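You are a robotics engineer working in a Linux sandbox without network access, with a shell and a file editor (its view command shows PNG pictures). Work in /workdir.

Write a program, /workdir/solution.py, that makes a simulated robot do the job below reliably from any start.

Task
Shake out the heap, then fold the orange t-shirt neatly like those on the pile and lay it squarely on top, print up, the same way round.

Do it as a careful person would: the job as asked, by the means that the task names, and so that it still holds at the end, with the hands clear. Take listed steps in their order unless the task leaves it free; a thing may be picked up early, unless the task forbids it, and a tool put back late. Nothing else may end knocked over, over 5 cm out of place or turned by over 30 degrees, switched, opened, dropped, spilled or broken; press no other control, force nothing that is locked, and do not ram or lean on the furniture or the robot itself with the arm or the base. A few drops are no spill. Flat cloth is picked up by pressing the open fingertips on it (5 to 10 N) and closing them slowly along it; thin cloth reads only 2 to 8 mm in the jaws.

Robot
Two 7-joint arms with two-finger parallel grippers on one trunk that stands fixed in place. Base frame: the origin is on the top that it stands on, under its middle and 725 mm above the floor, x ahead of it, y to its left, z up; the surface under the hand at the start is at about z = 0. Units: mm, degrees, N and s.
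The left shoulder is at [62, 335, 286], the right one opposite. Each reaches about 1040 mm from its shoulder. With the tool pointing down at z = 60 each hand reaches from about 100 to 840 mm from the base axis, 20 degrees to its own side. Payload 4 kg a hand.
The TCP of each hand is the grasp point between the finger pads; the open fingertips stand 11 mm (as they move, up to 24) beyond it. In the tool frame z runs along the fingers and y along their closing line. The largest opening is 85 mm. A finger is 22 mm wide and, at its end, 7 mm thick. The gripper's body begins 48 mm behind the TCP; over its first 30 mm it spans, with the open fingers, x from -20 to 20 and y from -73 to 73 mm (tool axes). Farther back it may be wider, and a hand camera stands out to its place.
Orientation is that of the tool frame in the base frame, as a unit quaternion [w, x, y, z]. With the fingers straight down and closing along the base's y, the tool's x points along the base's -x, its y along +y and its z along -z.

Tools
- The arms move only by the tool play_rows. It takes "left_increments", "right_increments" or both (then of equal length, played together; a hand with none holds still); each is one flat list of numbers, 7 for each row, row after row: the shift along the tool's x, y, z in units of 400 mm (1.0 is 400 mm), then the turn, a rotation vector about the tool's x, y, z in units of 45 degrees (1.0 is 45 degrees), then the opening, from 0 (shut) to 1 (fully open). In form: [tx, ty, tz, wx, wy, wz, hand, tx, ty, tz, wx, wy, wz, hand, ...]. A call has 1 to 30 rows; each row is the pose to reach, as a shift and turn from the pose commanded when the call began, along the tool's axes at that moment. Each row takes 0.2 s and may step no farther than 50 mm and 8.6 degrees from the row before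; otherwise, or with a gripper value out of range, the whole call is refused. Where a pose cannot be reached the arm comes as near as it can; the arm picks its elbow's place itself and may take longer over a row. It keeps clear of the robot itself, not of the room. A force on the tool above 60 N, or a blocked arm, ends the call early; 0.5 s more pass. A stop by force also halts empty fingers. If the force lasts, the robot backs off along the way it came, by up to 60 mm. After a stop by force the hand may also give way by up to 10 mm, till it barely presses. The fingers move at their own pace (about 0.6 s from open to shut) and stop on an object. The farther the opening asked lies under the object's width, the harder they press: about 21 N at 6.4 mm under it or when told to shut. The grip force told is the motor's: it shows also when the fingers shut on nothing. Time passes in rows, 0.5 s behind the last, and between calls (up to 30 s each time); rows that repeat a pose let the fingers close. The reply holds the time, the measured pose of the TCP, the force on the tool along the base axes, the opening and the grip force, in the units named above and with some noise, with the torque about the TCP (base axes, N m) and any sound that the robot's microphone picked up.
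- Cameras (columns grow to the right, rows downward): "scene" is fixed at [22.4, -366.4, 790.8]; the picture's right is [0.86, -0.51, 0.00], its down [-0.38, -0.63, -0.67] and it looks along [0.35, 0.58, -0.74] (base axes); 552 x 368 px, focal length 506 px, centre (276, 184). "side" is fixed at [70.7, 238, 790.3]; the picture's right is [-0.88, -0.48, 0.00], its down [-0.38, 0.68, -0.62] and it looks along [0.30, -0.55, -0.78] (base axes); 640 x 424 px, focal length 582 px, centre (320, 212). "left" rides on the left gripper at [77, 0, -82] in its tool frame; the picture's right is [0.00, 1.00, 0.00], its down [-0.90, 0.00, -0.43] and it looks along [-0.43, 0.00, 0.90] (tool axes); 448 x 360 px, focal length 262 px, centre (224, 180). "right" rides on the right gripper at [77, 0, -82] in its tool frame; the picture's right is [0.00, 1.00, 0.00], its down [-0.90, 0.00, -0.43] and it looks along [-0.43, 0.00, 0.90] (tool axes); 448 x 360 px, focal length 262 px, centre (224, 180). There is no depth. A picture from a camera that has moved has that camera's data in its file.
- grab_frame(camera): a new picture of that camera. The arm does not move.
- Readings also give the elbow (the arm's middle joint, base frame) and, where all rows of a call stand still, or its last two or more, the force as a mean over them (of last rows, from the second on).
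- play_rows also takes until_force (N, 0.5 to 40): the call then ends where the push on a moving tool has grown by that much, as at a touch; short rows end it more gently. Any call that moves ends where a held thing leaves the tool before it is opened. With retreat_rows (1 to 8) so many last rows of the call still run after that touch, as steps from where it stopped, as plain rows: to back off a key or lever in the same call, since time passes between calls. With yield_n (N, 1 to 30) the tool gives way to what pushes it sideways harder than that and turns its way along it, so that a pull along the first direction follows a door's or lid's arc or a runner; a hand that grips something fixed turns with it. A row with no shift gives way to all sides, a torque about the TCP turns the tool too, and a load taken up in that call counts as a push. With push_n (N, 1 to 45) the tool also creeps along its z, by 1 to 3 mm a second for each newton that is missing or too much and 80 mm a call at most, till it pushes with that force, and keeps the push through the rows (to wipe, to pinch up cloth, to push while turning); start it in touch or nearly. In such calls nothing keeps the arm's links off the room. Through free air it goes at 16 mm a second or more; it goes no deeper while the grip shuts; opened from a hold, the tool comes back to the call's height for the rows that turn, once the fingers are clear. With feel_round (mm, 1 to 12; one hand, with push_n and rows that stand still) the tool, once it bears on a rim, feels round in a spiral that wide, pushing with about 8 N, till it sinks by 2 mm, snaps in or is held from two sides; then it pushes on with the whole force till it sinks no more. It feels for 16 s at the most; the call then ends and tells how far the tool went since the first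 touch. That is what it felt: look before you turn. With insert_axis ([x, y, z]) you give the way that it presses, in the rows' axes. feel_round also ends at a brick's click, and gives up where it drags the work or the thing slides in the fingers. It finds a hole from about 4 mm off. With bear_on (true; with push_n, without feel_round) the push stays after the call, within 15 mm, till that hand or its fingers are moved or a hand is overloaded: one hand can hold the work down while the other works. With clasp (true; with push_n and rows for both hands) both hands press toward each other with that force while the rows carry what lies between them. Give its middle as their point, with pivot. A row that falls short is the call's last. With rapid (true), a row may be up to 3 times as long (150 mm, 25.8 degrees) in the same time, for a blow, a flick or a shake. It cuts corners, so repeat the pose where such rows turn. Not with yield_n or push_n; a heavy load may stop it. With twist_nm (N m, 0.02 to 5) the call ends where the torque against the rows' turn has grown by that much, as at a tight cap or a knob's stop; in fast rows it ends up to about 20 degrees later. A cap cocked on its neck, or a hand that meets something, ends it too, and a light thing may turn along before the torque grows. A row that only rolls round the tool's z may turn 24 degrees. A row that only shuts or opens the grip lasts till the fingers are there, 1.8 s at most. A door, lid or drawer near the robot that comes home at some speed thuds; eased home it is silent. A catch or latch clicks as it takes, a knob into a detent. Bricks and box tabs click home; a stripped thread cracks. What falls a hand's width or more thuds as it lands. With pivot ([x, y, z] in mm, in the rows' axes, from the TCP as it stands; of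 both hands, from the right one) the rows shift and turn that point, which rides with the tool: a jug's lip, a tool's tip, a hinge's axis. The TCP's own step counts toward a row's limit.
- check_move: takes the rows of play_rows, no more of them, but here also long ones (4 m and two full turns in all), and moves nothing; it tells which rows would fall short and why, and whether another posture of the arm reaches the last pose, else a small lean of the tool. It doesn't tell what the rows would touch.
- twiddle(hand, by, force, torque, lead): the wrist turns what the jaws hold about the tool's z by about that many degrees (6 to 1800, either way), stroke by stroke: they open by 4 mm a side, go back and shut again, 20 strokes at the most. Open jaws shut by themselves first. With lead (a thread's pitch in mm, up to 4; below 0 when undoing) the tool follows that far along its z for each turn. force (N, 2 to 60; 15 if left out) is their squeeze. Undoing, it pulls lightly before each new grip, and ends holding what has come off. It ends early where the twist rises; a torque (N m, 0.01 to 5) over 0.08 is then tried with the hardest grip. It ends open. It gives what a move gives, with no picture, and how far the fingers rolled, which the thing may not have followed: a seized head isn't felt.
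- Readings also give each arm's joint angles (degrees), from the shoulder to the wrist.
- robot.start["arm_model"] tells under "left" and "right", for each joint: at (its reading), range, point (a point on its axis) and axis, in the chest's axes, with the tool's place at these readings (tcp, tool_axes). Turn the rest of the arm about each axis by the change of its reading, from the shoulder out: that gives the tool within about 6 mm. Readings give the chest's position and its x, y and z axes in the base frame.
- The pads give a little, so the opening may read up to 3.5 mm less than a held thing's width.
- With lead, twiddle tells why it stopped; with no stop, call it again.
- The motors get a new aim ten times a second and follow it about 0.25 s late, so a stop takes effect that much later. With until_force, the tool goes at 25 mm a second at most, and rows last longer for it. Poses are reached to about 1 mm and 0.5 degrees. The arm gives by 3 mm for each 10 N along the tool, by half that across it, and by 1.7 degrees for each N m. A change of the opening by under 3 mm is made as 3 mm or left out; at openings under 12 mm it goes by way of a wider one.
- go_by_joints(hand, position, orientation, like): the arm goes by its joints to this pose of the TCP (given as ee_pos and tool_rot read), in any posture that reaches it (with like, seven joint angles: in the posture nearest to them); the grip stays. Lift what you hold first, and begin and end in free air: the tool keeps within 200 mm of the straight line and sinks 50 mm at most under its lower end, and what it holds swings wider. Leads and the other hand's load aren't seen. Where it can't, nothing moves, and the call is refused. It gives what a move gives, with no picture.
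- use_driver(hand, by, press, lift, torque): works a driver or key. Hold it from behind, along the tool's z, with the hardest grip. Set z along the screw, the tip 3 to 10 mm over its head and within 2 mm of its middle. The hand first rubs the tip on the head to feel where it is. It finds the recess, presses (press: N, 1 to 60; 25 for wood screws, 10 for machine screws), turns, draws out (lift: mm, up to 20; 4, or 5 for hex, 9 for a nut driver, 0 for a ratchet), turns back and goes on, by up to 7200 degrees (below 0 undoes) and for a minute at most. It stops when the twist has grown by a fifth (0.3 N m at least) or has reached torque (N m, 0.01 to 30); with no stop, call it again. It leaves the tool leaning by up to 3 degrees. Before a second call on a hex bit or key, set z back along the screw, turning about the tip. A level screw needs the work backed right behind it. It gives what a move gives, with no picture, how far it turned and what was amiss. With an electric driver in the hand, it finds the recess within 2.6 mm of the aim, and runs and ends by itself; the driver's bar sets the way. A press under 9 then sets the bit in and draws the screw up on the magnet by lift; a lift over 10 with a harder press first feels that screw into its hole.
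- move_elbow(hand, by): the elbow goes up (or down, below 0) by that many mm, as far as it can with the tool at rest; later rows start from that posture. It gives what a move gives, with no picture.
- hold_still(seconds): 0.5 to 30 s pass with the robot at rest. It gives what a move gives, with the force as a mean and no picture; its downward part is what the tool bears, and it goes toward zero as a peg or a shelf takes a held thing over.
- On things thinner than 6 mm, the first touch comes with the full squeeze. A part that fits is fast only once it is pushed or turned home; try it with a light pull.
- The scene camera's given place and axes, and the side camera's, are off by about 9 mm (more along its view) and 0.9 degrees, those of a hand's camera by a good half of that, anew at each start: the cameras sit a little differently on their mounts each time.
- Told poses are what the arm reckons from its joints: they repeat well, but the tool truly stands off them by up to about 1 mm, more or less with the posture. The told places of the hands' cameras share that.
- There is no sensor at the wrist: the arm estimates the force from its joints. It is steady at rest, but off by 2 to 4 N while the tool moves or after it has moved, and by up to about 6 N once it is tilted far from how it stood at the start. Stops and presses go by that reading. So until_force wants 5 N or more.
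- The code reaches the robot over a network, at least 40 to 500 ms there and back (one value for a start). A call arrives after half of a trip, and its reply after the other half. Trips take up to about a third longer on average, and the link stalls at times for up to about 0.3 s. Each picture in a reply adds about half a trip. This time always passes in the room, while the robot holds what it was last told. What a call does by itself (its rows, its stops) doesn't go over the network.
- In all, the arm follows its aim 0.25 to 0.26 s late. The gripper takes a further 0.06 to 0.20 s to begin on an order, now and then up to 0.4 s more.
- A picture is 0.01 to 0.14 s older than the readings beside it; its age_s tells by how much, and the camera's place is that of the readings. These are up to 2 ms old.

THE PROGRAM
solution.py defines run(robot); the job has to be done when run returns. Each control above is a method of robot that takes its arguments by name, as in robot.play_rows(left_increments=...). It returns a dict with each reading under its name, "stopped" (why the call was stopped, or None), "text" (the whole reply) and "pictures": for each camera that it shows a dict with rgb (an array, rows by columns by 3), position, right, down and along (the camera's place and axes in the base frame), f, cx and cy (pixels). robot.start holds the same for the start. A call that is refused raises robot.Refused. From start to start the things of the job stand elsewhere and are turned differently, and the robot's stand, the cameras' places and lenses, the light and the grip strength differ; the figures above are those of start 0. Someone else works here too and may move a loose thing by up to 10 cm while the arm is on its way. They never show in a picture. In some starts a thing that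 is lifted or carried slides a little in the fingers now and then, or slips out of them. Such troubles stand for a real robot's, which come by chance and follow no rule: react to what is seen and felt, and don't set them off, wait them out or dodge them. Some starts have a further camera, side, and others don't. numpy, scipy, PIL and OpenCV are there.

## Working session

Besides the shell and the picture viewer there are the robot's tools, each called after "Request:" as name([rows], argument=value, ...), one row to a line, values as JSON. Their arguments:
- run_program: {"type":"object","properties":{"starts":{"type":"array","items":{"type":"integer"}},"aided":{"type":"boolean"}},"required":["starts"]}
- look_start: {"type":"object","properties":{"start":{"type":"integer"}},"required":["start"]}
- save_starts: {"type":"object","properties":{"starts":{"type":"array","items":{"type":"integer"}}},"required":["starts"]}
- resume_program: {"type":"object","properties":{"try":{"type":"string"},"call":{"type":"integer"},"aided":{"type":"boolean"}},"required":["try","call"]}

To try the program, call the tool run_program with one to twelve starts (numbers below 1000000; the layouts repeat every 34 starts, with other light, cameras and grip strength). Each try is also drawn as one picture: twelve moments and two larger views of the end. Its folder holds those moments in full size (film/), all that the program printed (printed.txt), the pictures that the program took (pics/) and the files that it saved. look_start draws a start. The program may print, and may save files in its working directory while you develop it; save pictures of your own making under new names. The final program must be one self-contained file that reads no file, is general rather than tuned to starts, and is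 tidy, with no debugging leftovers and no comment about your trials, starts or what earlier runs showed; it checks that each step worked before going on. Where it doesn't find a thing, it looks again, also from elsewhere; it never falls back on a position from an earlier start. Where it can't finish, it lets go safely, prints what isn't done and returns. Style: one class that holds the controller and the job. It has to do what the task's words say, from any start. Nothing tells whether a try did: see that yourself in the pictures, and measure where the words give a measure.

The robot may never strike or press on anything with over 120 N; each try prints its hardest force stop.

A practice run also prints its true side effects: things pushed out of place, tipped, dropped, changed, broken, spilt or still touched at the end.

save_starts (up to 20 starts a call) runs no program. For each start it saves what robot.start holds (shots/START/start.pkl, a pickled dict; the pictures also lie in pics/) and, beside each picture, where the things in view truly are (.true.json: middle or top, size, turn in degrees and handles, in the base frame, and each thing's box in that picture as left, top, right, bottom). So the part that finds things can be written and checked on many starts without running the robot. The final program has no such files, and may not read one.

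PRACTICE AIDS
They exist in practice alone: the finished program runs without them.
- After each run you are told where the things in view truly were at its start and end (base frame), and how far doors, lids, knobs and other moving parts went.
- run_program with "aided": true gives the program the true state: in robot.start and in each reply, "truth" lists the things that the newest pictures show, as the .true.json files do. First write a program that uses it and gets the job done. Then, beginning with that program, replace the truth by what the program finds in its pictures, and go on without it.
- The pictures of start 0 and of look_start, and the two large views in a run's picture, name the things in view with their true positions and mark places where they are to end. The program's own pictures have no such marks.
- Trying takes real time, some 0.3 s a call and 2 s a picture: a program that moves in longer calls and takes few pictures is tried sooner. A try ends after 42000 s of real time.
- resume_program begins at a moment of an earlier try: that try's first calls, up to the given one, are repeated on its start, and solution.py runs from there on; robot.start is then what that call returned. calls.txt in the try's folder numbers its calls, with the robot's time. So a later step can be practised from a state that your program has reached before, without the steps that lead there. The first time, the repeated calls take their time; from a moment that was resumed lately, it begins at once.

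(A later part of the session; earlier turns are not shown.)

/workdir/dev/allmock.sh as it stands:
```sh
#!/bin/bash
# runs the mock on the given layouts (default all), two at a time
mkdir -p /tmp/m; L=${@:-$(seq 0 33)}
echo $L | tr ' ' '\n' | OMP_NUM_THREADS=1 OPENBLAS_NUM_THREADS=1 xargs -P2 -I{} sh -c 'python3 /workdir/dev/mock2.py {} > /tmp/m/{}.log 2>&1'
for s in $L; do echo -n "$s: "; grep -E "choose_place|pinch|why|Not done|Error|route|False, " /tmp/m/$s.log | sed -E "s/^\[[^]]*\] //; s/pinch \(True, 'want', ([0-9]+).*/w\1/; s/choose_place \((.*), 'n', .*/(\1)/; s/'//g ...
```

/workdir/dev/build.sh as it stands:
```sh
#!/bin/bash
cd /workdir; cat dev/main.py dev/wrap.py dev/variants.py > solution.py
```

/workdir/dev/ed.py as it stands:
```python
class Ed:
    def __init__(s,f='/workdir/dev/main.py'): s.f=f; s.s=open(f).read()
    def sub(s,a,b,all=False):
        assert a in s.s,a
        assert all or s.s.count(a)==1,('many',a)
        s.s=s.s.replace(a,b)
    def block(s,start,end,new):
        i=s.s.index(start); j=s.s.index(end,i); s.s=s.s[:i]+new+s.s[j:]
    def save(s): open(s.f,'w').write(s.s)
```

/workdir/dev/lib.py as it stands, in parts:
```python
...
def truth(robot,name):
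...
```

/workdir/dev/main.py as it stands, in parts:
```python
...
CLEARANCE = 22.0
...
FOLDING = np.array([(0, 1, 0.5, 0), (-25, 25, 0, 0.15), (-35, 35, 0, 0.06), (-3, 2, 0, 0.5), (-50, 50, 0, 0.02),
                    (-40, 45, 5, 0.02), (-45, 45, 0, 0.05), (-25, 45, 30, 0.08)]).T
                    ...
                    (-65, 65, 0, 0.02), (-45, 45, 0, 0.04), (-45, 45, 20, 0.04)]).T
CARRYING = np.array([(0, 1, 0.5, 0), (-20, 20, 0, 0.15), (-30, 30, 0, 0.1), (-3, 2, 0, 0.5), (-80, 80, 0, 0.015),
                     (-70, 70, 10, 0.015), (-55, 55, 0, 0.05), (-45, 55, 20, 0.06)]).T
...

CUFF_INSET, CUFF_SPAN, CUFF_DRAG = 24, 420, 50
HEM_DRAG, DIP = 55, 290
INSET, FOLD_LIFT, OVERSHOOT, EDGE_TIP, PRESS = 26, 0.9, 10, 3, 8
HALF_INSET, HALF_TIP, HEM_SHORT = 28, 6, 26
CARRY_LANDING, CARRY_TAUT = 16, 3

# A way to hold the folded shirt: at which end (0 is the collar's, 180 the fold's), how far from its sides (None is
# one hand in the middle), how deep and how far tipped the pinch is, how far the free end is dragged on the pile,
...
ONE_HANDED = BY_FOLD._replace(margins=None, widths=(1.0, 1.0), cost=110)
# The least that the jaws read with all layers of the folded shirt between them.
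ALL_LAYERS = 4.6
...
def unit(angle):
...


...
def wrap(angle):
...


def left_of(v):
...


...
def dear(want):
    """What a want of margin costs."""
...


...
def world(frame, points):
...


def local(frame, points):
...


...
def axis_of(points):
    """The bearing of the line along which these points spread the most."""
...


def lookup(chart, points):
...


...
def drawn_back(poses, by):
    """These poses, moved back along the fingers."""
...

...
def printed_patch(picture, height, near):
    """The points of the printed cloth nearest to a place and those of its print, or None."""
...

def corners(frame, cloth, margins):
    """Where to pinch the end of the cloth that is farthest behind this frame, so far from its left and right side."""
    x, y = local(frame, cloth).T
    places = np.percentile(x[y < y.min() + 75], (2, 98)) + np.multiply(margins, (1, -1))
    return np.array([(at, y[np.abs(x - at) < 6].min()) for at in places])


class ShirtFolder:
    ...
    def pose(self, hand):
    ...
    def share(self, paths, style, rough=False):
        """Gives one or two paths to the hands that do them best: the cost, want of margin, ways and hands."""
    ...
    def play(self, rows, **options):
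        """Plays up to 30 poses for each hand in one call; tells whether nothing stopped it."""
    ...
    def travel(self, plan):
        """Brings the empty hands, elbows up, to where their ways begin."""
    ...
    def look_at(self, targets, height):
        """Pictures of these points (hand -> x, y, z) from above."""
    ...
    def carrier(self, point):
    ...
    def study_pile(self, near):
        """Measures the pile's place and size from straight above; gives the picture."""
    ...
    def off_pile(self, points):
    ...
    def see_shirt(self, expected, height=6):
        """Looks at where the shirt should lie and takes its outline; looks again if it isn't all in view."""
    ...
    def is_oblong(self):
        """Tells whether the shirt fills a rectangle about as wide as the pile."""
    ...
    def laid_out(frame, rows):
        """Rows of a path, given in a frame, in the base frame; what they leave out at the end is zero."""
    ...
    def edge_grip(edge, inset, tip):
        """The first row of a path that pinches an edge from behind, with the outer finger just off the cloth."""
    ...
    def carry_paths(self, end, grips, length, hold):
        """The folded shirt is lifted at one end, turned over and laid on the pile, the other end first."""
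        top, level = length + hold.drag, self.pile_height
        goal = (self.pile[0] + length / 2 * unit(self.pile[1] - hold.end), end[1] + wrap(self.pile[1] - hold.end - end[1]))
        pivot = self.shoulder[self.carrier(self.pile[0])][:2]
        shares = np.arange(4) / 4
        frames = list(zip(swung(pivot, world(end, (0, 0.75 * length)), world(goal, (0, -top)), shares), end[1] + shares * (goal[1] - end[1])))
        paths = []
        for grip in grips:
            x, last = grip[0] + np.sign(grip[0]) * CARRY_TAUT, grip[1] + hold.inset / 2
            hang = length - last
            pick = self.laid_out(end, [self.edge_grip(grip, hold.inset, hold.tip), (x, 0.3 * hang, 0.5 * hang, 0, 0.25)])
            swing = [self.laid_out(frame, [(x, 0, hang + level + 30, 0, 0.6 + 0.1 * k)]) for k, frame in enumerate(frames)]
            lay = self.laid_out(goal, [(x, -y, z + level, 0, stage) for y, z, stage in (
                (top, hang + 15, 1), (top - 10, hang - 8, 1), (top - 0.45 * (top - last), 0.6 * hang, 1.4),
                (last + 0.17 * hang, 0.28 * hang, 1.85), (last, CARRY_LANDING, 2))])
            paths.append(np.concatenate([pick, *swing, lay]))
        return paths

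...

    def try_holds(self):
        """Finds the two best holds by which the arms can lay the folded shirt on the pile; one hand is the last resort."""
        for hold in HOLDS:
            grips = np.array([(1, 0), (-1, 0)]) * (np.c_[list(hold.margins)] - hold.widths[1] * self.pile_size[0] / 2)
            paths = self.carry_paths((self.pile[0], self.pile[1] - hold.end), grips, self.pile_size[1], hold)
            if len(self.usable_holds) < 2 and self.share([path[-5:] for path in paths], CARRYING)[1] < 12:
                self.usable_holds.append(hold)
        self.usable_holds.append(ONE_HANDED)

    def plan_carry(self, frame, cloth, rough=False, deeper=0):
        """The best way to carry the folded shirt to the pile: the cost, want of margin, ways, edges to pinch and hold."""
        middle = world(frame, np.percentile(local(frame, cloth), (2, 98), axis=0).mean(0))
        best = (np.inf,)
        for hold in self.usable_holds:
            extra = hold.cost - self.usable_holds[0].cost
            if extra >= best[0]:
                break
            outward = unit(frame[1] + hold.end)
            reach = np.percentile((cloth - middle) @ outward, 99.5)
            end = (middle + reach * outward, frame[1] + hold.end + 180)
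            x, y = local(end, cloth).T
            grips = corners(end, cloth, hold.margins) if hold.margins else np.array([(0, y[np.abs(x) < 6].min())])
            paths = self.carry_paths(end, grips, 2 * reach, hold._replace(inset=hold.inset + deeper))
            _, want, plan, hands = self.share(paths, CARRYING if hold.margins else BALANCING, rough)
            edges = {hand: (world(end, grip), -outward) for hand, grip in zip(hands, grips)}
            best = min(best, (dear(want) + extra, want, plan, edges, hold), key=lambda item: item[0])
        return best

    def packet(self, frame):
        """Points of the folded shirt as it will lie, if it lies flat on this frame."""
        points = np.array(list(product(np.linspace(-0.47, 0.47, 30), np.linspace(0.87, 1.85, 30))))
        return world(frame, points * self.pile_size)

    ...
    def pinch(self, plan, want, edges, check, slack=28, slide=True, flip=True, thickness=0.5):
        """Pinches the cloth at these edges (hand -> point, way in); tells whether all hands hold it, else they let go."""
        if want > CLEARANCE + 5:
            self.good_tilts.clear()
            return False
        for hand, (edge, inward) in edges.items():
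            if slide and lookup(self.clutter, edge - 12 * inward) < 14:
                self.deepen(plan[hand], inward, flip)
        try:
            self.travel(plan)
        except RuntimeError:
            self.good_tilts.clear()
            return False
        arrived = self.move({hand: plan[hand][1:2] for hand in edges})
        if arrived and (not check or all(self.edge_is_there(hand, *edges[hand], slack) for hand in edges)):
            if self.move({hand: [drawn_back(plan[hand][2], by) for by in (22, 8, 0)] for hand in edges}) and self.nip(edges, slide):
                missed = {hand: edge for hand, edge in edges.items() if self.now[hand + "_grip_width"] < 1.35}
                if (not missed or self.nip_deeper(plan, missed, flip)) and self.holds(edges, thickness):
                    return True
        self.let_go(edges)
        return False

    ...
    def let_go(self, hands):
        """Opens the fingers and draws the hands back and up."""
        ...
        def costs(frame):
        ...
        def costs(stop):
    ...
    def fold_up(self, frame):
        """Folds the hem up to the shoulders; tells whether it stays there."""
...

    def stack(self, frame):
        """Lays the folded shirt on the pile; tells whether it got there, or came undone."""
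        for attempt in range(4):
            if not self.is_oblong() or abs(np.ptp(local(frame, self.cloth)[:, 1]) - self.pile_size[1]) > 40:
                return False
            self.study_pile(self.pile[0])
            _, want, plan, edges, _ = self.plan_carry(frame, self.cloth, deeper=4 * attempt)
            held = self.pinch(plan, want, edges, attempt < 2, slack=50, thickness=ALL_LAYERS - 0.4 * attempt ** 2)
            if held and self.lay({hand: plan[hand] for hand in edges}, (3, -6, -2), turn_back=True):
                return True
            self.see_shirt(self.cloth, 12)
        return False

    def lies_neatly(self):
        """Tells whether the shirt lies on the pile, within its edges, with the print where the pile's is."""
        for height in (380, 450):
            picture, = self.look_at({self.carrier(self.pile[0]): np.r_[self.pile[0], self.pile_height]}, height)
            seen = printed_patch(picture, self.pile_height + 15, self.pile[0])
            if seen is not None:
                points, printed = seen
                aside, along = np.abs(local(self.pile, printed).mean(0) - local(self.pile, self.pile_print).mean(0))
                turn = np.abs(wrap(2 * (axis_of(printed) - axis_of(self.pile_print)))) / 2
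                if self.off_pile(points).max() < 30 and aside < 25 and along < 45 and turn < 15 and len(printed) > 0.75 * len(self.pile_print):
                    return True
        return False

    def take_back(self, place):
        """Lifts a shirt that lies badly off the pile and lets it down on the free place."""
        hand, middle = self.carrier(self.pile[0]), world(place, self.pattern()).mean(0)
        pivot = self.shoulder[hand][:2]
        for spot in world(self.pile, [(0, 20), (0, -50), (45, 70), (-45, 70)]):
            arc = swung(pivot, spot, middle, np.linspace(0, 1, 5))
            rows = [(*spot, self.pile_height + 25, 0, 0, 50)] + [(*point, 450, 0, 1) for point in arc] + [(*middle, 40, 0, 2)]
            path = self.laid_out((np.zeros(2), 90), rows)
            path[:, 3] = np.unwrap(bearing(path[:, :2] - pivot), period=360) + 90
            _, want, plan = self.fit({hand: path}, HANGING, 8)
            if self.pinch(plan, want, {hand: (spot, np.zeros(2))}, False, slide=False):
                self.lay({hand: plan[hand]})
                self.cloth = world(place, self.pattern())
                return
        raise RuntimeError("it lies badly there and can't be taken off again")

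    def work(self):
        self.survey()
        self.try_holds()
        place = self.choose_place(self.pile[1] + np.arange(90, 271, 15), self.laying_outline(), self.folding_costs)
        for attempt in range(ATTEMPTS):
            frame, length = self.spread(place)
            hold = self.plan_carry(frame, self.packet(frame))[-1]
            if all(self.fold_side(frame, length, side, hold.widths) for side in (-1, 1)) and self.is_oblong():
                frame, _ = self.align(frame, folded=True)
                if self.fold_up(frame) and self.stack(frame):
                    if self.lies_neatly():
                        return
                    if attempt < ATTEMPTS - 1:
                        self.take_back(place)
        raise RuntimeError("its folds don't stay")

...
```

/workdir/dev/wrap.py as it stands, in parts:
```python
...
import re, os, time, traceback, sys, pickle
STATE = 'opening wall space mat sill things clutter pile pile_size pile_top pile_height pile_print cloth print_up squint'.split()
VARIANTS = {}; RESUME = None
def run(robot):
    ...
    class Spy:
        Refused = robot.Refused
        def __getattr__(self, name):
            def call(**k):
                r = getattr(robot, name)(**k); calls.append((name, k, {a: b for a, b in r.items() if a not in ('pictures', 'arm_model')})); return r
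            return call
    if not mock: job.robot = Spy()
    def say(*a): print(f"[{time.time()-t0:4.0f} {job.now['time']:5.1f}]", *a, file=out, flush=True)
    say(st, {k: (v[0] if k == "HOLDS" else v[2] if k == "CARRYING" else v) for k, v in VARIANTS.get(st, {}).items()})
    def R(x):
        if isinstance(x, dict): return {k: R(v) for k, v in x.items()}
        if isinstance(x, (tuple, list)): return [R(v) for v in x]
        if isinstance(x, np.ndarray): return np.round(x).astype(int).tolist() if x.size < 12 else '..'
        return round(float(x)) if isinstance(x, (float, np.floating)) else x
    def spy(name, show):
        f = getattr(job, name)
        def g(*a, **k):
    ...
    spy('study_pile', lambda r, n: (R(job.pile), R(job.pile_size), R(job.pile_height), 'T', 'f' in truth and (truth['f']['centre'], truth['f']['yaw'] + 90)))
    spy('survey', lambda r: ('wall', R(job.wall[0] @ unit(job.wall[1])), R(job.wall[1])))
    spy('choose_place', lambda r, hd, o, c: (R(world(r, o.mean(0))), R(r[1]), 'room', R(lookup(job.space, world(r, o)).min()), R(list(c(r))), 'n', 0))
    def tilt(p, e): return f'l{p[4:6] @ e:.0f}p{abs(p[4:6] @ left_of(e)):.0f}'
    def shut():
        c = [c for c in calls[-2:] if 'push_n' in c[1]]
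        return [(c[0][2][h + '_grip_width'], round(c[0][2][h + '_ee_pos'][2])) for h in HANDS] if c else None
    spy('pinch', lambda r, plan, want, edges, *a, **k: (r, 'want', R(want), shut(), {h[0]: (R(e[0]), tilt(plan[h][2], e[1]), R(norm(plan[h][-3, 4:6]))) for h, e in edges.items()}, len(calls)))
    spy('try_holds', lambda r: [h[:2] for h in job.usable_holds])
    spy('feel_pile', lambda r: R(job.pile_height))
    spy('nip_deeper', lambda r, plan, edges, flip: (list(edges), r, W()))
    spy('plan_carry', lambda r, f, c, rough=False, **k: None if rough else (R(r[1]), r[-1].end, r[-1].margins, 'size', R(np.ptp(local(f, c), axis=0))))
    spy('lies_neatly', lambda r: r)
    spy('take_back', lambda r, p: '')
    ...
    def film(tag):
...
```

View /tmp/f.jpg

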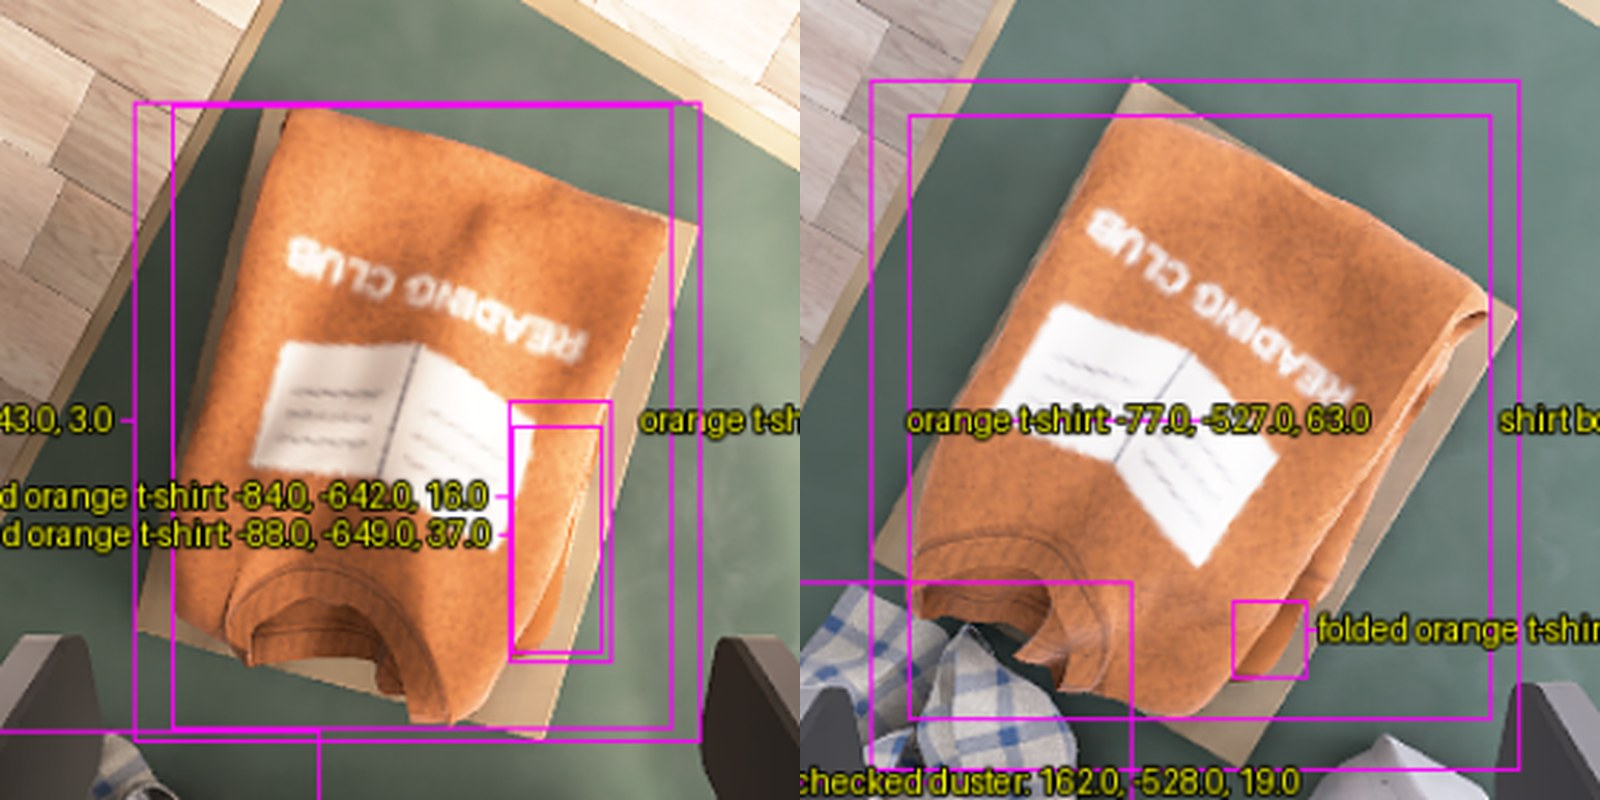

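```bash
cd /workdir/dev; cp main.py main_024.py; cat > /tmp/e.py <<'E'
import sys; sys.path.insert(0,'/workdir/dev')
from ed import Ed
e=Ed()
e.block('CARRYING = np.array','CUFF_INSET,','''CARRYING = np.array([(0, 1, 0.5, 0), (-20, 20, 0, 0.15), (-30, 30, 0, 0.1), (-3, 2, 0, 0.5), (-80, 80, 0, 0.02),
                     (-70, 70, 10, 0.08), (-55, 55, 0, 0.05), (-45, 55, 20, 0.06)]).T
BALANCING = np.array([(0, 1, 0.5, 0), (-8, 8, 0, 0.3), (-6, 6, 0, 0.3), (-3, 2, 0, 0.5), (-6, 6, 0, 0.3),
                      (-50, 0, -30, 0.1), (-6, 6, 0, 0.3), (-20, 50, 26, 0.08)]).T

''')
e.sub('HALF_INSET, HALF_TIP, HEM_SHORT = 28, 6, 26','HALF_INSET, HALF_TIP, HEM_SHORT = 28, 6, 18')
e.block('# A way to hold the folded shirt','# The least that the jaws','''# A way to hold the folded shirt by its fold: how far from its sides (None is one hand in the middle), how deep and
# how far tipped the pinch is, how far the collar is dragged as it comes down, how far short of its place the shirt
# is let go, the shares of the pile's width to fold the hem and the shoulders to, and what choosing it costs.
Hold = namedtuple("Hold", "margin inset tip drag short widths cost")
BY_CORNERS = Hold(20, 36, 8, 50, 0, (0.87, 0.96), 0)
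HOLDS = [BY_CORNERS, BY_CORNERS._replace(margin=11, cost=20), BY_CORNERS._replace(drag=20, short=100, cost=30)]
ONE_HANDED = Hold(None, 32, 10, 55, 0, (0.97, 1.0), 130)
''')
e.sub('''def corners(frame, cloth, margins):
    """Where to pinch the end of the cloth that is farthest behind this frame, so far from its left and right side."""''','''def shoulders(frame, printed):
    """Where the upper half of a print begins and ends in x."""
    x, y = local(frame, printed).T
    return np.percentile(x[y > y.mean()], (1, 99))


def corners(frame, cloth, margin):
    """Where to pinch the end of the cloth that is farthest behind this frame, so far from its two sides."""''')
e.sub('(2, 98)) + np.multiply(margins, (1, -1))','(2, 98)) + (margin, -margin)')
e.sub('''"""The folded shirt is lifted at one end, turned over and laid on the pile, the other end first."""''','''"""The folded shirt is lifted by its fold, turned over and laid on the pile, its collar first."""''')
e.sub('goal = (self.pile[0] + length / 2 * unit(self.pile[1] - hold.end), end[1] + wrap(self.pile[1] - hold.end - end[1]))','goal = (world(self.pile, (0, hold.short - length / 2)), end[1] + wrap(self.pile[1] + 180 - end[1]))')
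e.block('    def try_holds','    def packet','''    def try_holds(self):
        """Finds the best holds by which the arms can lay the folded shirt on the pile; one hand is the last resort."""
        found = []
        for hold in HOLDS:
            beyond = world(self.pile, [(x, self.pile_size[1] / 2 + hold.short + 10) for x in range(-80, 81, 40)])
            if not hold.short or lookup(self.things, beyond).all():
                grips = np.array([(-1, 0), (1, 0)]) * (np.mean(hold.widths) * self.pile_size[0] / 2 - hold.margin)
                paths = self.carry_paths(self.pile, grips, self.pile_size[1], hold)
                cost, want = self.share([path[-5:] for path in paths], CARRYING)[:2]
                found += [hold._replace(cost=hold.cost + 2 * cost)] * int(want < 12)
        self.usable_holds = sorted(found, key=lambda hold: hold.cost)[:2] + [ONE_HANDED]

    def plan_carry(self, frame, cloth, rough=False, deeper=0):
        """The best way to carry the folded shirt to the pile: the cost, want of margin, ways, edges to pinch and hold."""
        middle = world(frame, np.percentile(local(frame, cloth), (2, 98), axis=0).mean(0))
        inward = unit(frame[1])
        reach = np.percentile((middle - cloth) @ inward, 99.5)
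        end = (middle - reach * inward, frame[1])
        x, y = local(end, cloth).T
        best = (np.inf,)
        for hold in self.usable_holds:
            extra = hold.cost - self.usable_holds[0].cost
            if extra >= best[0]:
                break
            grips = corners(end, cloth, hold.margin) if hold.margin else np.array([(0, y[np.abs(x) < 6].min())])
            paths = self.carry_paths(end, grips, 2 * reach, hold._replace(inset=hold.inset + deeper))
            _, want, plan, hands = self.share(paths, CARRYING if hold.margin else BALANCING, rough)
            edges = {hand: (world(end, grip), inward) for hand, grip in zip(hands, grips)}
            best = min(best, (dear(want) + extra, want, plan, edges, hold), key=lambda item: item[0])
        return best

''')
e.sub('if slide and lookup(self.clutter, edge - 12 * inward) < 14:','if slide and self.off_pile(edge) > 0 and lookup(self.clutter, edge - 12 * inward) < 14:')
e.block('    def stack(self','    def take_back','''    def stack(self, frame):
        """Lays the folded shirt on the pile; gives the hold that got it there, or None if it came undone."""
        for attempt in range(4):
            if not self.is_oblong() or abs(np.ptp(local(frame, self.cloth)[:, 1]) - self.pile_size[1]) > 40:
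                break
            self.study_pile(self.pile[0])
            _, want, plan, edges, hold = self.plan_carry(frame, self.cloth, deeper=4 * attempt)
            held = self.pinch(plan, want, edges, attempt < 2, slack=50, thickness=ALL_LAYERS - 0.4 * attempt ** 2)
            if held and self.lay({hand: plan[hand] for hand in edges}, (3, -6, -2) if hold.margin else (3, -2), turn_back=True):
                return hold
            self.see_shirt(self.cloth, 12)
        return None

    def draw_home(self, hold):
        """Takes a shirt that was let go short of its place by the middle of its fold, and draws it along the pile."""
        frame = (world(self.pile, (0, hold.short - self.pile_size[1] / 2)), self.pile[1])
        for attempt in range(3):
            inset = hold.inset + 4 * attempt
            path = self.laid_out(frame, [self.edge_grip((0, 0), inset, hold.tip), (0, inset - 12, 20, 0, 0, 0, 15),
                                         (0, inset - 9 - hold.short, CARRY_LANDING, 0, 0, 0, 20)])
            path[:, 2] += self.pile_height
            _, want, plan, (hand,) = self.share([path], FOLDING)
            if self.pinch(plan, want, {hand: (frame[0], unit(frame[1]))}, False, flip=False, thickness=ALL_LAYERS - 1.5 * attempt):
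                self.lay({hand: plan[hand]})
                return

    def stroke(self, start, by):
        """Presses the fingertips on a shoulder of the shirt on the pile, at this x, and slides them sideways."""
        path = self.laid_out(self.pile, [(x, 55, self.pile_height + 9, 0, 0, 40) for x in (start, start + by)])
        _, want, plan, (hand,) = self.share([path], FOLDING)
        if want < CLEARANCE:
            way = plan[hand]
            self.travel(plan)
            if self.move({hand: [way[1], drawn_back(way[2], 22), drawn_back(way[2], 8), way[2]]}):
                shares = np.clip(np.arange(-3, 9) / 6, 0, 1)[:, None]
                self.play({hand: self.pose(hand) + shares * (way[3] - way[2])}, push_n=PRESS)
            self.let_go([hand])

    def see_top(self):
        """The points of the outline and of the print of the shirt on the pile, or None if no whole print shows."""
        for height in (380, 450):
            picture, = self.look_at({self.carrier(self.pile[0]): np.r_[self.pile[0], self.pile_height]}, height)
            seen = printed_patch(picture, self.pile_height + 18, self.pile[0])
            if seen is not None and len(seen[1]) > 0.75 * len(self.pile_print):
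                return seen
        return None

    def lies_neatly(self, outline, printed):
        """Tells whether the shirt lies within the pile's edges, with its print where the pile's is."""
        aside = np.abs(shoulders(self.pile, printed) - shoulders(self.pile, self.pile_print)).max()
        along = abs((printed.mean(0) - self.pile_print.mean(0)) @ unit(self.pile[1]))
        turn = abs(wrap(2 * (axis_of(printed) - axis_of(self.pile_print)))) / 2
        wider = np.ptp(local(self.pile, outline)[:, 0]) - self.pile_size[0]
        return self.off_pile(outline).max() < 21 and wider < 22 and aside < 16 and along < 42 and turn < 12

    def square_up(self, hold):
        """Strokes the shirt's shoulders outward till its print lies over the pile's; tells whether it then lies neatly."""
        if hold.short:
            self.draw_home(hold)
        # Carried by one hand, the shirt comes down with a ridge at the collar.
        ridge = np.full(2, 0.0 if hold.margin else 16.0)
        for strokes in range(6):
            seen = self.see_top()
            if seen is None:
                return False
            sides = shoulders(self.pile, seen[1])
            lag = (shoulders(self.pile, self.pile_print) - sides) * (-1, 1) + ridge
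            k = lag.argmax()
            if not 6 < lag[k] < 50 or strokes == 5:
                return self.lies_neatly(*seen)
            self.stroke(sides[k], (-1, 1)[k] * min(lag[k] + 8, 35))
            ridge[k] = 0

''')
e.sub('''                if self.fold_up(frame) and self.stack(frame):
                    if self.lies_neatly():
                        return
                    if attempt < ATTEMPTS - 1:
                        self.take_back(place)
''','''                hold = self.fold_up(frame) and self.stack(frame)
                if hold and self.square_up(hold):
                    return
                if hold and attempt < ATTEMPTS - 1:
                    self.take_back(place)
''')
e.save()
w=Ed('/workdir/dev/wrap.py')
w.sub("spy('try_holds', lambda r: [h[:2] for h in job.usable_holds])","spy('try_holds', lambda r: [(h.margin, h.short, round(h.cost)) for h in job.usable_holds])")
w.sub("r[-1].end, r[-1].margins,","r[-1].margin, r[-1].short,")
w.sub("spy('lies_neatly', lambda r: r)","spy('lies_neatly', lambda r, *a: r)")
w.sub('''say(st, {k: (v[0] if k == "HOLDS" else v[2] if k == "CARRYING" else v) for k, v in VARIANTS.get(st, {}).items()})''','''say(st, {k: (v[:1] if k == "HOLDS" else v[2] if k in ("CARRYING", "BALANCING") else v) for k, v in VARIANTS.get(st, {}).items()})''')
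w.sub("pile_print cloth print_up squint'","pile_print cloth print_up squint gains'")
w.save()
E
python3 /tmp/e.py; cat > variants.py <<'E'
def extra(job, say, spy, truth, R, T):
    mock = hasattr(type(job.robot), 'mock')
    if mock:
        from why import why
        p = job.pinch
        def pinch(plan, want, *a, **k):
            if want > 6: say('why', why(job, plan))
            return p(plan, want, *a, **k)
        job.pinch = pinch
    pic, top, lay, move, home = job.picture, job.see_top, job.lay, job.move, job.draw_home
    ends = []
    def picture(hand):
        job.last = pic(hand); return job.last
    job.picture = picture
    def see_top():
        seen = top()
        if mock and len(ends) == 0: seen = (seen[0], seen[1] + 12 * unit(job.pile[1] + 90))
        if not mock: pickle.dump((job.last, job.pile, truth), open(f'end{len(ends)}.pkl', 'wb'))
        ends.append(1); o = truth.get('o'); L = lambda q: R(local(job.pile, np.array(q)[..., :2]))
        say('top', len(ends) - 1, seen and ('err', R(shoulders(job.pile, seen[1]) - shoulders(job.pile, job.pile_print)), 'along', R((seen[1].mean(0) - job.pile_print.mean(0)) @ unit(job.pile[1])),
            'turn', R(wrap(2 * (axis_of(seen[1]) - axis_of(job.pile_print))) / 2), 'ext', R(local(job.pile, seen[0]).min(0)), R(local(job.pile, seen[0]).max(0)), 'off', R(job.off_pile(seen[0]).max())),
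            o and ('neck', L(o['neck']), 'own', L(o['own_corners']), o['top_z']), 'f' in truth and L(truth['f']['centre']))
        return seen
    job.see_top = see_top
    def draw_home(hold):
        if not mock: see_top()
        home(hold)
    job.draw_home = draw_home
    spy('stroke', lambda r, a, b: (R(a), R(b)))
    def filmed(ways, legs=(3, -2), turn_back=False):
        if turn_back:
            for k in (2, -7, -3):
                e = unit(job.pile[1] + 180)
                if k < 0: say('tilts', k, {h[0]: (R(w[k, 4:6] @ e), R(w[k, 4:6] @ left_of(e))) for h, w in ways.items()})
        if not turn_back or len(legs) < 3 or mock: return lay(ways, legs, turn_back)
        n = [0]
        def mv(w, step=42, **k):
            r = move(w, step, **k); n[0] += 1
            if n[0] == 1: job.film('halt')
            return r
        job.move = mv
        r = lay(ways, legs, True); job.move = move
        return r
    job.lay = filmed
if os.environ.get('V'): VARIANTS['all'] = eval('dict(' + os.environ['V'] + ')')
ATTEMPTS = 1
VARIANTS.update({361: dict(HOLDS=[]), 363: dict(ONE_HANDED=ONE_HANDED._replace(drag=85, inset=38)), 377: dict(HOLDS=HOLDS[2:]), 343: dict(HOLDS=HOLDS[2:])})
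E
./build.sh; cp main.py /tmp/chk.py; python3 -m pyflakes main.py 2>/dev/null; ./allmock.sh 343 329 327 341 2>&1 | cut -c1-400
```

```text
Still running in the background as job /tmp/bash_jobs.1000/d223c52f7454 (pid 5180).
```

```bash
for s in 343 329 327 341; do echo == $s; cut -c1-220 /tmp/m/$s.log | grep -vE "swing|see_shirt|align|find_hem|calibrate"; done
```

```text
== 343
[   0   0.0] 343 {'HOLDS': [Hold(margin=20, inset=36, tip=8, drag=20, short=100, widths=(0.87, 0.96), cost=30)]}
[   1  26.4] study_pile ([[102, -515], 358], [192, 233], 50, 'T', False)
[   1  38.2] feel_pile 45
[   2  42.9] study_pile ([[102, -513], 358], [195, 236], 45, 'T', False)
[   2  42.9] survey ('wall', 703, -1)
[   3  42.9] try_holds [(20, 100, 60), (None, 0, 130)]
[  37  42.9] choose_place ([371, -89], 625, 'room', 105, [1, 1, 0, 1, 0], 'n', 0)
[  45  51.8] choose_place ([400, -45], 180, 'room', 125, [2, 2], 'n', 0)
[  47  59.2] pinch (True, 'want', 0, None, {'l': ([378, -182], 'l0p0', 20), 'r': ([442, -434], 'l0p0', 11)}, 0)
[  47  67.7] shake ([6, 6], 'span', 419)
[  53 126.0] pinch (True, 'want', 0, None, {'r': ([542, -184], 'l-3p0', 21), 'l': ([542, 96], 'l-3p1', 21)}, 0)
[  54 147.4] lies_flat True
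[  56 147.4] plan_carry (0, 20, 100, 'size', [184, 231])
[  58 162.2] pinch (True, 'want', 0, None, {'l': ([552, 150], 'l-2p0', 21), 'r': ([593, -156], 'l-3p1', 20)}, 0)
[  58 177.6] fold_side True
[  61 194.3] pinch (True, 'want', 0, None, {'l': ([227, 175], 'l-3p11', 30), 'r': ([140, -120], 'l-3p8', 30)}, 0)
[  61 207.2] fold_side True
[  63 222.6] pinch (True, 'want', 0, None, {'r': ([478, 177], 'l-6p1', 30), 'l': ([307, 190], 'l-6p0', 22)}, 0)
[  64 244.6] study_pile ([[110, -511], 358], [195, 237], 45, 'T', False)
[  65 244.6] plan_carry (0, 20, 100, 'size', [200, 234])
[  66 262.6] pinch (True, 'want', 0, None, {'r': ([450, -25], 'l-8p13', 20), 'l': ([302, -12], 'l-8p0', 49)}, 0)
[  66 262.6] tilts -7 {'r': (10, 0), 'l': (10, -26)}
[  66 262.6] tilts -3 {'r': (20, 2), 'l': (-42, -24)}
[  67 288.8] pinch (True, 'want', 0, None, {'r': ([91, -511], 'l-8p15', 25)}, 0)
[  67 297.1] top 0 ('err', [-9, -14], 'along', 1, 'turn', 1, 'ext', [-87, -107], [90, 106], 'off', 0) None False
[  67 308.1] stroke (42, 22)
[  68 313.2] top 1 ('err', [3, -2], 'along', 1, 'turn', 1, 'ext', [-87, -107], [90, 106], 'off', 0) None False
[  68 313.2] lies_neatly True
[  68 313.2] end  None
== 329
[   0   0.0] 329 {}
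[   1  26.5] study_pile ([[-81, -529], 360], [192, 230], 50, 'T', False)
[   1  39.3] feel_pile 49
[   2  44.6] study_pile ([[-80, -524], 0], [192, 233], 49, 'T', False)
[   2  44.6] survey ('wall', 456, 0)
[  12  44.6] try_holds [(None, 0, 130)]
[ 234  44.6] choose_place ([112, 49], 113, 'room', -20, [58, 50, 0, 18, 38], 'n', 0)
[ 444  50.6] choose_place ([129, 262], 131, 'room', 2, [11, 33], 'n', 0)
[ 446  68.3] pinch (True, 'want', 1, None, {'l': ([111, -122], 'l-11p1', 25), 'r': ([252, -320], 'l-23p1', 17)}, 0)
[ 446  77.6] shake ([6, 6], 'span', 416)
[ 447  83.8] route (['l', 'r', 'l', 'r'], 17)
[ 448 109.4] route (['r', 'l', 'lr'], 22)
[ 448 127.0] route (['r', 'l', 'r'], 31)
[ 463 139.2] why l:mast0@9/13=9 l:joint3@6/13=10
[ 463 139.2] route (['r', 'l', 'r'], 17)
[ 463 155.8] pinch (True, 'want', 13, None, {'l': ([118, 64], 'l-3p1', 24), 'r': ([327, 249], 'l-3p7', 0)}, 0)
[ 464 178.5] lies_flat True
[ 469 178.5] plan_carry (23, None, 0, 'size', [181, 228])
[ 496 178.5] why l:foot0@2/11=1 l:mast5@4/11=2 l:joint6@10/11=1 l:miss9 r:mast10@1/11=10 r:joint3@2/11=9
[ 496 199.6] pinch (True, 'want', 21, None, {'r': ([58, -243], 'l-1p30', 30), 'l': ([-118, 11], 'l-6p35', 6)}, 0)
[ 496 213.5] fold_side True
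[ 499 231.0] pinch (True, 'want', 0, None, {'r': ([357, -109], 'l-3p1', 24), 'l': ([300, 187], 'l-3p0', 10)}, 0)
[ 499 248.4] fold_side True
[ 503 263.0] pinch (True, 'want', 2, None, {'l': ([138, -231], 'l-4p12', 7), 'r': ([295, -164], 'l-6p12', 11)}, 0)
[ 504 269.2] route (['r', 'r', 'l'], 25)
[ 504 288.7] study_pile ([[-75, -529], 2], [192, 233], 49, 'T', False)
[ 509 288.7] plan_carry (21, None, 0, 'size', [197, 237])
[ 509 288.7] why r:wall1@6/15=1 r:foot2@2/15=16 r:joint5@14/15=1 r:wrist0@2/15=16 r:miss10
[ 510 303.9] pinch (True, 'want', 21, None, {'r': ([138, -13], 'l-8p6', 17)}, 0)
[ 510 303.9] tilts -7 {'r': (0, 6)}
[ 510 303.9] tilts -3 {'r': (17, 0)}
[ 510 326.3] top 0 ('err', [-7, -14], 'along', 1, 'turn', 2, 'ext', [-87, -105], [89, 105], 'off', 0) None False
[ 511 342.2] stroke (39, 35)
[ 511 344.5] top 1 ('err', [5, -2], 'along', 1, 'turn', 1, 'ext', [-87, -105], [88, 105], 'off', 0) None False
[ 511 358.5] stroke (-52, -29)
[ 512 365.2] top 2 ('err', [3, -2], 'along', 1, 'turn', 2, 'ext', [-87, -105], [87, 105], 'off', 0) None False
[ 512 365.2] lies_neatly True
[ 512 365.2] end  None
== 327
[   0   0.0] 327 {}
[   0   0.0] route (['r', 'l', 'r', 'l'], 23)
[   1  28.0] study_pile ([[-94, -646], 16], [193, 232], 50, 'T', False)
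[   2  39.6] feel_pile 49
[   2  44.9] study_pile ([[-95, -648], 16], [194, 232], 49, 'T', False)
[   2  44.9] survey ('wall', 510, 0)
[   9  44.9] try_holds [(11, 0, 58), (20, 0, 67), (None, 0, 130)]
[ 446  44.9] choose_place ([198, -95], 263, 'room', -4, [55, 58, 0, 2, 40], 'n', 0)
[ 558  55.4] choose_place ([190, 35], 194, 'room', 27, [0, 3], 'n', 0)
[ 560  68.8] pinch (True, 'want', 0, None, {'l': ([209, -273], 'l-2p0', 30), 'r': ([361, -481], 'l-2p0', 21)}, 0)
[ 560  77.9] shake ([6, 6], 'span', 416)
[ 568 137.9] pinch (True, 'want', 3, None, {'r': ([360, -67], 'l-3p2', 20), 'l': ([293, 205], 'l-3p0', 19)}, 0)
[ 568 162.0] lies_flat True
[ 589 162.0] plan_carry (18, 20, 0, 'size', [182, 227])
[ 615 162.0] why l:sill2@0/11=8 l:mast13@8/11=11 l:joint3@8/11=12 l:wrist0@8/11=20
[ 616 176.0] pinch (True, 'want', 14, None, {'l': ([385, 108], 'l-1p35', 32), 'r': ([405, -125], 'l-3p24', 15)}, 0)
[ 616 180.6] route (['r', 'l', 'lr'], 20)
[ 616 194.9] fold_side True
[ 625 194.9] why l:foot4@1/11=15 l:joint3@2/11=18
[ 626 215.4] pinch (True, 'want', 7, None, {'l': ([66, 170], 'l-4p17', 33), 'r': ([-32, -121], 'l-3p4', 30)}, 0)
[ 626 228.7] fold_side True
[ 628 239.4] pinch (True, 'want', 1, None, {'l': ([315, 162], 'l-6p1', 13), 'r': ([145, 182], 'l-4p5', 26)}, 0)
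[ 629 273.4] study_pile ([[-87, -649], 16], [193, 234], 49, 'T', False)
[ 649 273.4] plan_carry (16, 11, 0, 'size', [198, 233])
[ 649 273.4] why l:foot3@2/15=11 l:mast13@12/15=11 l:baser5@7/15=12 l:stretch0@12/15=10 apart@12.0=6
[ 649 273.4] route (['l', 'r', 'r'], 28)
[ 649 293.1] pinch (True, 'want', 16, None, {'r': ([288, -40], 'l-8p4', 70), 'l': ([124, -20], 'l-6p4', 45)}, 0)
[ 649 293.1] tilts -7 {'r': (21, -37), 'l': (-2, -33)}
[ 649 293.1] tilts -3 {'r': (44, -55), 'l': (-29, -34)}
[ 650 304.2] route (['l', 'r', 'lr'], 25)
[ 650 320.2] top 0 ('err', [-10, -15], 'along', 1, 'turn', -2, 'ext', [-88, -105], [88, 105], 'off', 0) None False
[ 650 329.2] stroke (40, 23)
[ 650 334.1] top 1 ('err', [3, -3], 'along', 1, 'turn', 0, 'ext', [-87, -105], [88, 105], 'off', 0) None False
[ 650 334.1] lies_neatly True
[ 650 334.1] end  None
== 341
[   0   0.0] 341 {}
[   1  28.4] study_pile ([[145, -538], 356], [192, 233], 50, 'T', False)
[   1  40.0] feel_pile 49
[   1  45.7] study_pile ([[148, -541], 356], [192, 234], 49, 'T', False)
[   1  45.7] survey ('wall', 706, -1)
[   7  45.7] try_holds [(20, 0, 59), (11, 0, 98), (None, 0, 130)]
[ 118  45.7] choose_place ([371, 8], 467, 'room', 78, [10, 0, 0, 0, 0], 'n', 0)
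[ 119  54.6] choose_place ([400, -45], 105, 'room', 105, [1, 0], 'n', 0)
[ 122  68.4] pinch (True, 'want', 0, None, {'l': ([389, -188], 'l0p0', 20), 'r': ([509, -422], 'l-13p0', 19)}, 0)
[ 122  78.3] shake ([6, 6], 'span', 414)
[ 123  99.3] route (['l', 'r', 'l'], 26)
[ 128 142.9] pinch (True, 'want', 0, None, {'r': ([302, -219], 'l-3p0', 20), 'l': ([574, -146], 'l-3p6', 13)}, 0)
[ 128 163.9] lies_flat True
[ 132 163.9] plan_carry (7, 20, 0, 'size', [180, 229])
[ 135 179.9] pinch (True, 'want', 0, None, {'r': ([290, -281], 'l-3p18', 30), 'l': ([138, -10], 'l-3p16', 30)}, 0)
[ 135 192.6] fold_side True
[ 137 203.2] pinch (True, 'want', 0, None, {'r': ([600, -180], 'l-3p2', 23), 'l': ([573, 125], 'l-1p25', 30)}, 0)
[ 137 214.7] fold_side True
[ 140 214.7] route (['r', 'l', 'r'], 23)
[ 140 235.7] pinch (True, 'want', 0, None, {'l': ([370, -274], 'l-4p6', 16), 'r': ([533, -223], 'l-6p3', 14)}, 0)
[ 141 260.7] study_pile ([[151, -534], 356], [193, 235], 49, 'T', False)
[ 146 260.7] plan_carry (11, 20, 0, 'size', [198, 237])
[ 146 260.7] why l:wall10@0/15=14 l:baser1@14/15=11 l:stretch0@14/15=13
[ 146 277.7] pinch (True, 'want', 11, None, {'r': ([320, -81], 'l-7p6', 20), 'l': ([463, -37], 'l-8p27', 50)}, 0)
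[ 146 277.7] tilts -7 {'r': (10, 16), 'l': (10, -28)}
[ 146 277.7] tilts -3 {'r': (20, 1), 'l': (-45, -22)}
[ 147 302.3] top 0 ('err', [-9, -14], 'along', 2, 'turn', 0, 'ext', [-88, -105], [87, 106], 'off', 0) None False
[ 147 313.3] stroke (40, 22)
[ 147 319.0] top 1 ('err', [3, -3], 'along', 2, 'turn', -1, 'ext', [-87, -105], [88, 106], 'off', 0) None False
[ 147 319.0] lies_neatly True
[ 147 319.0] end  None
```

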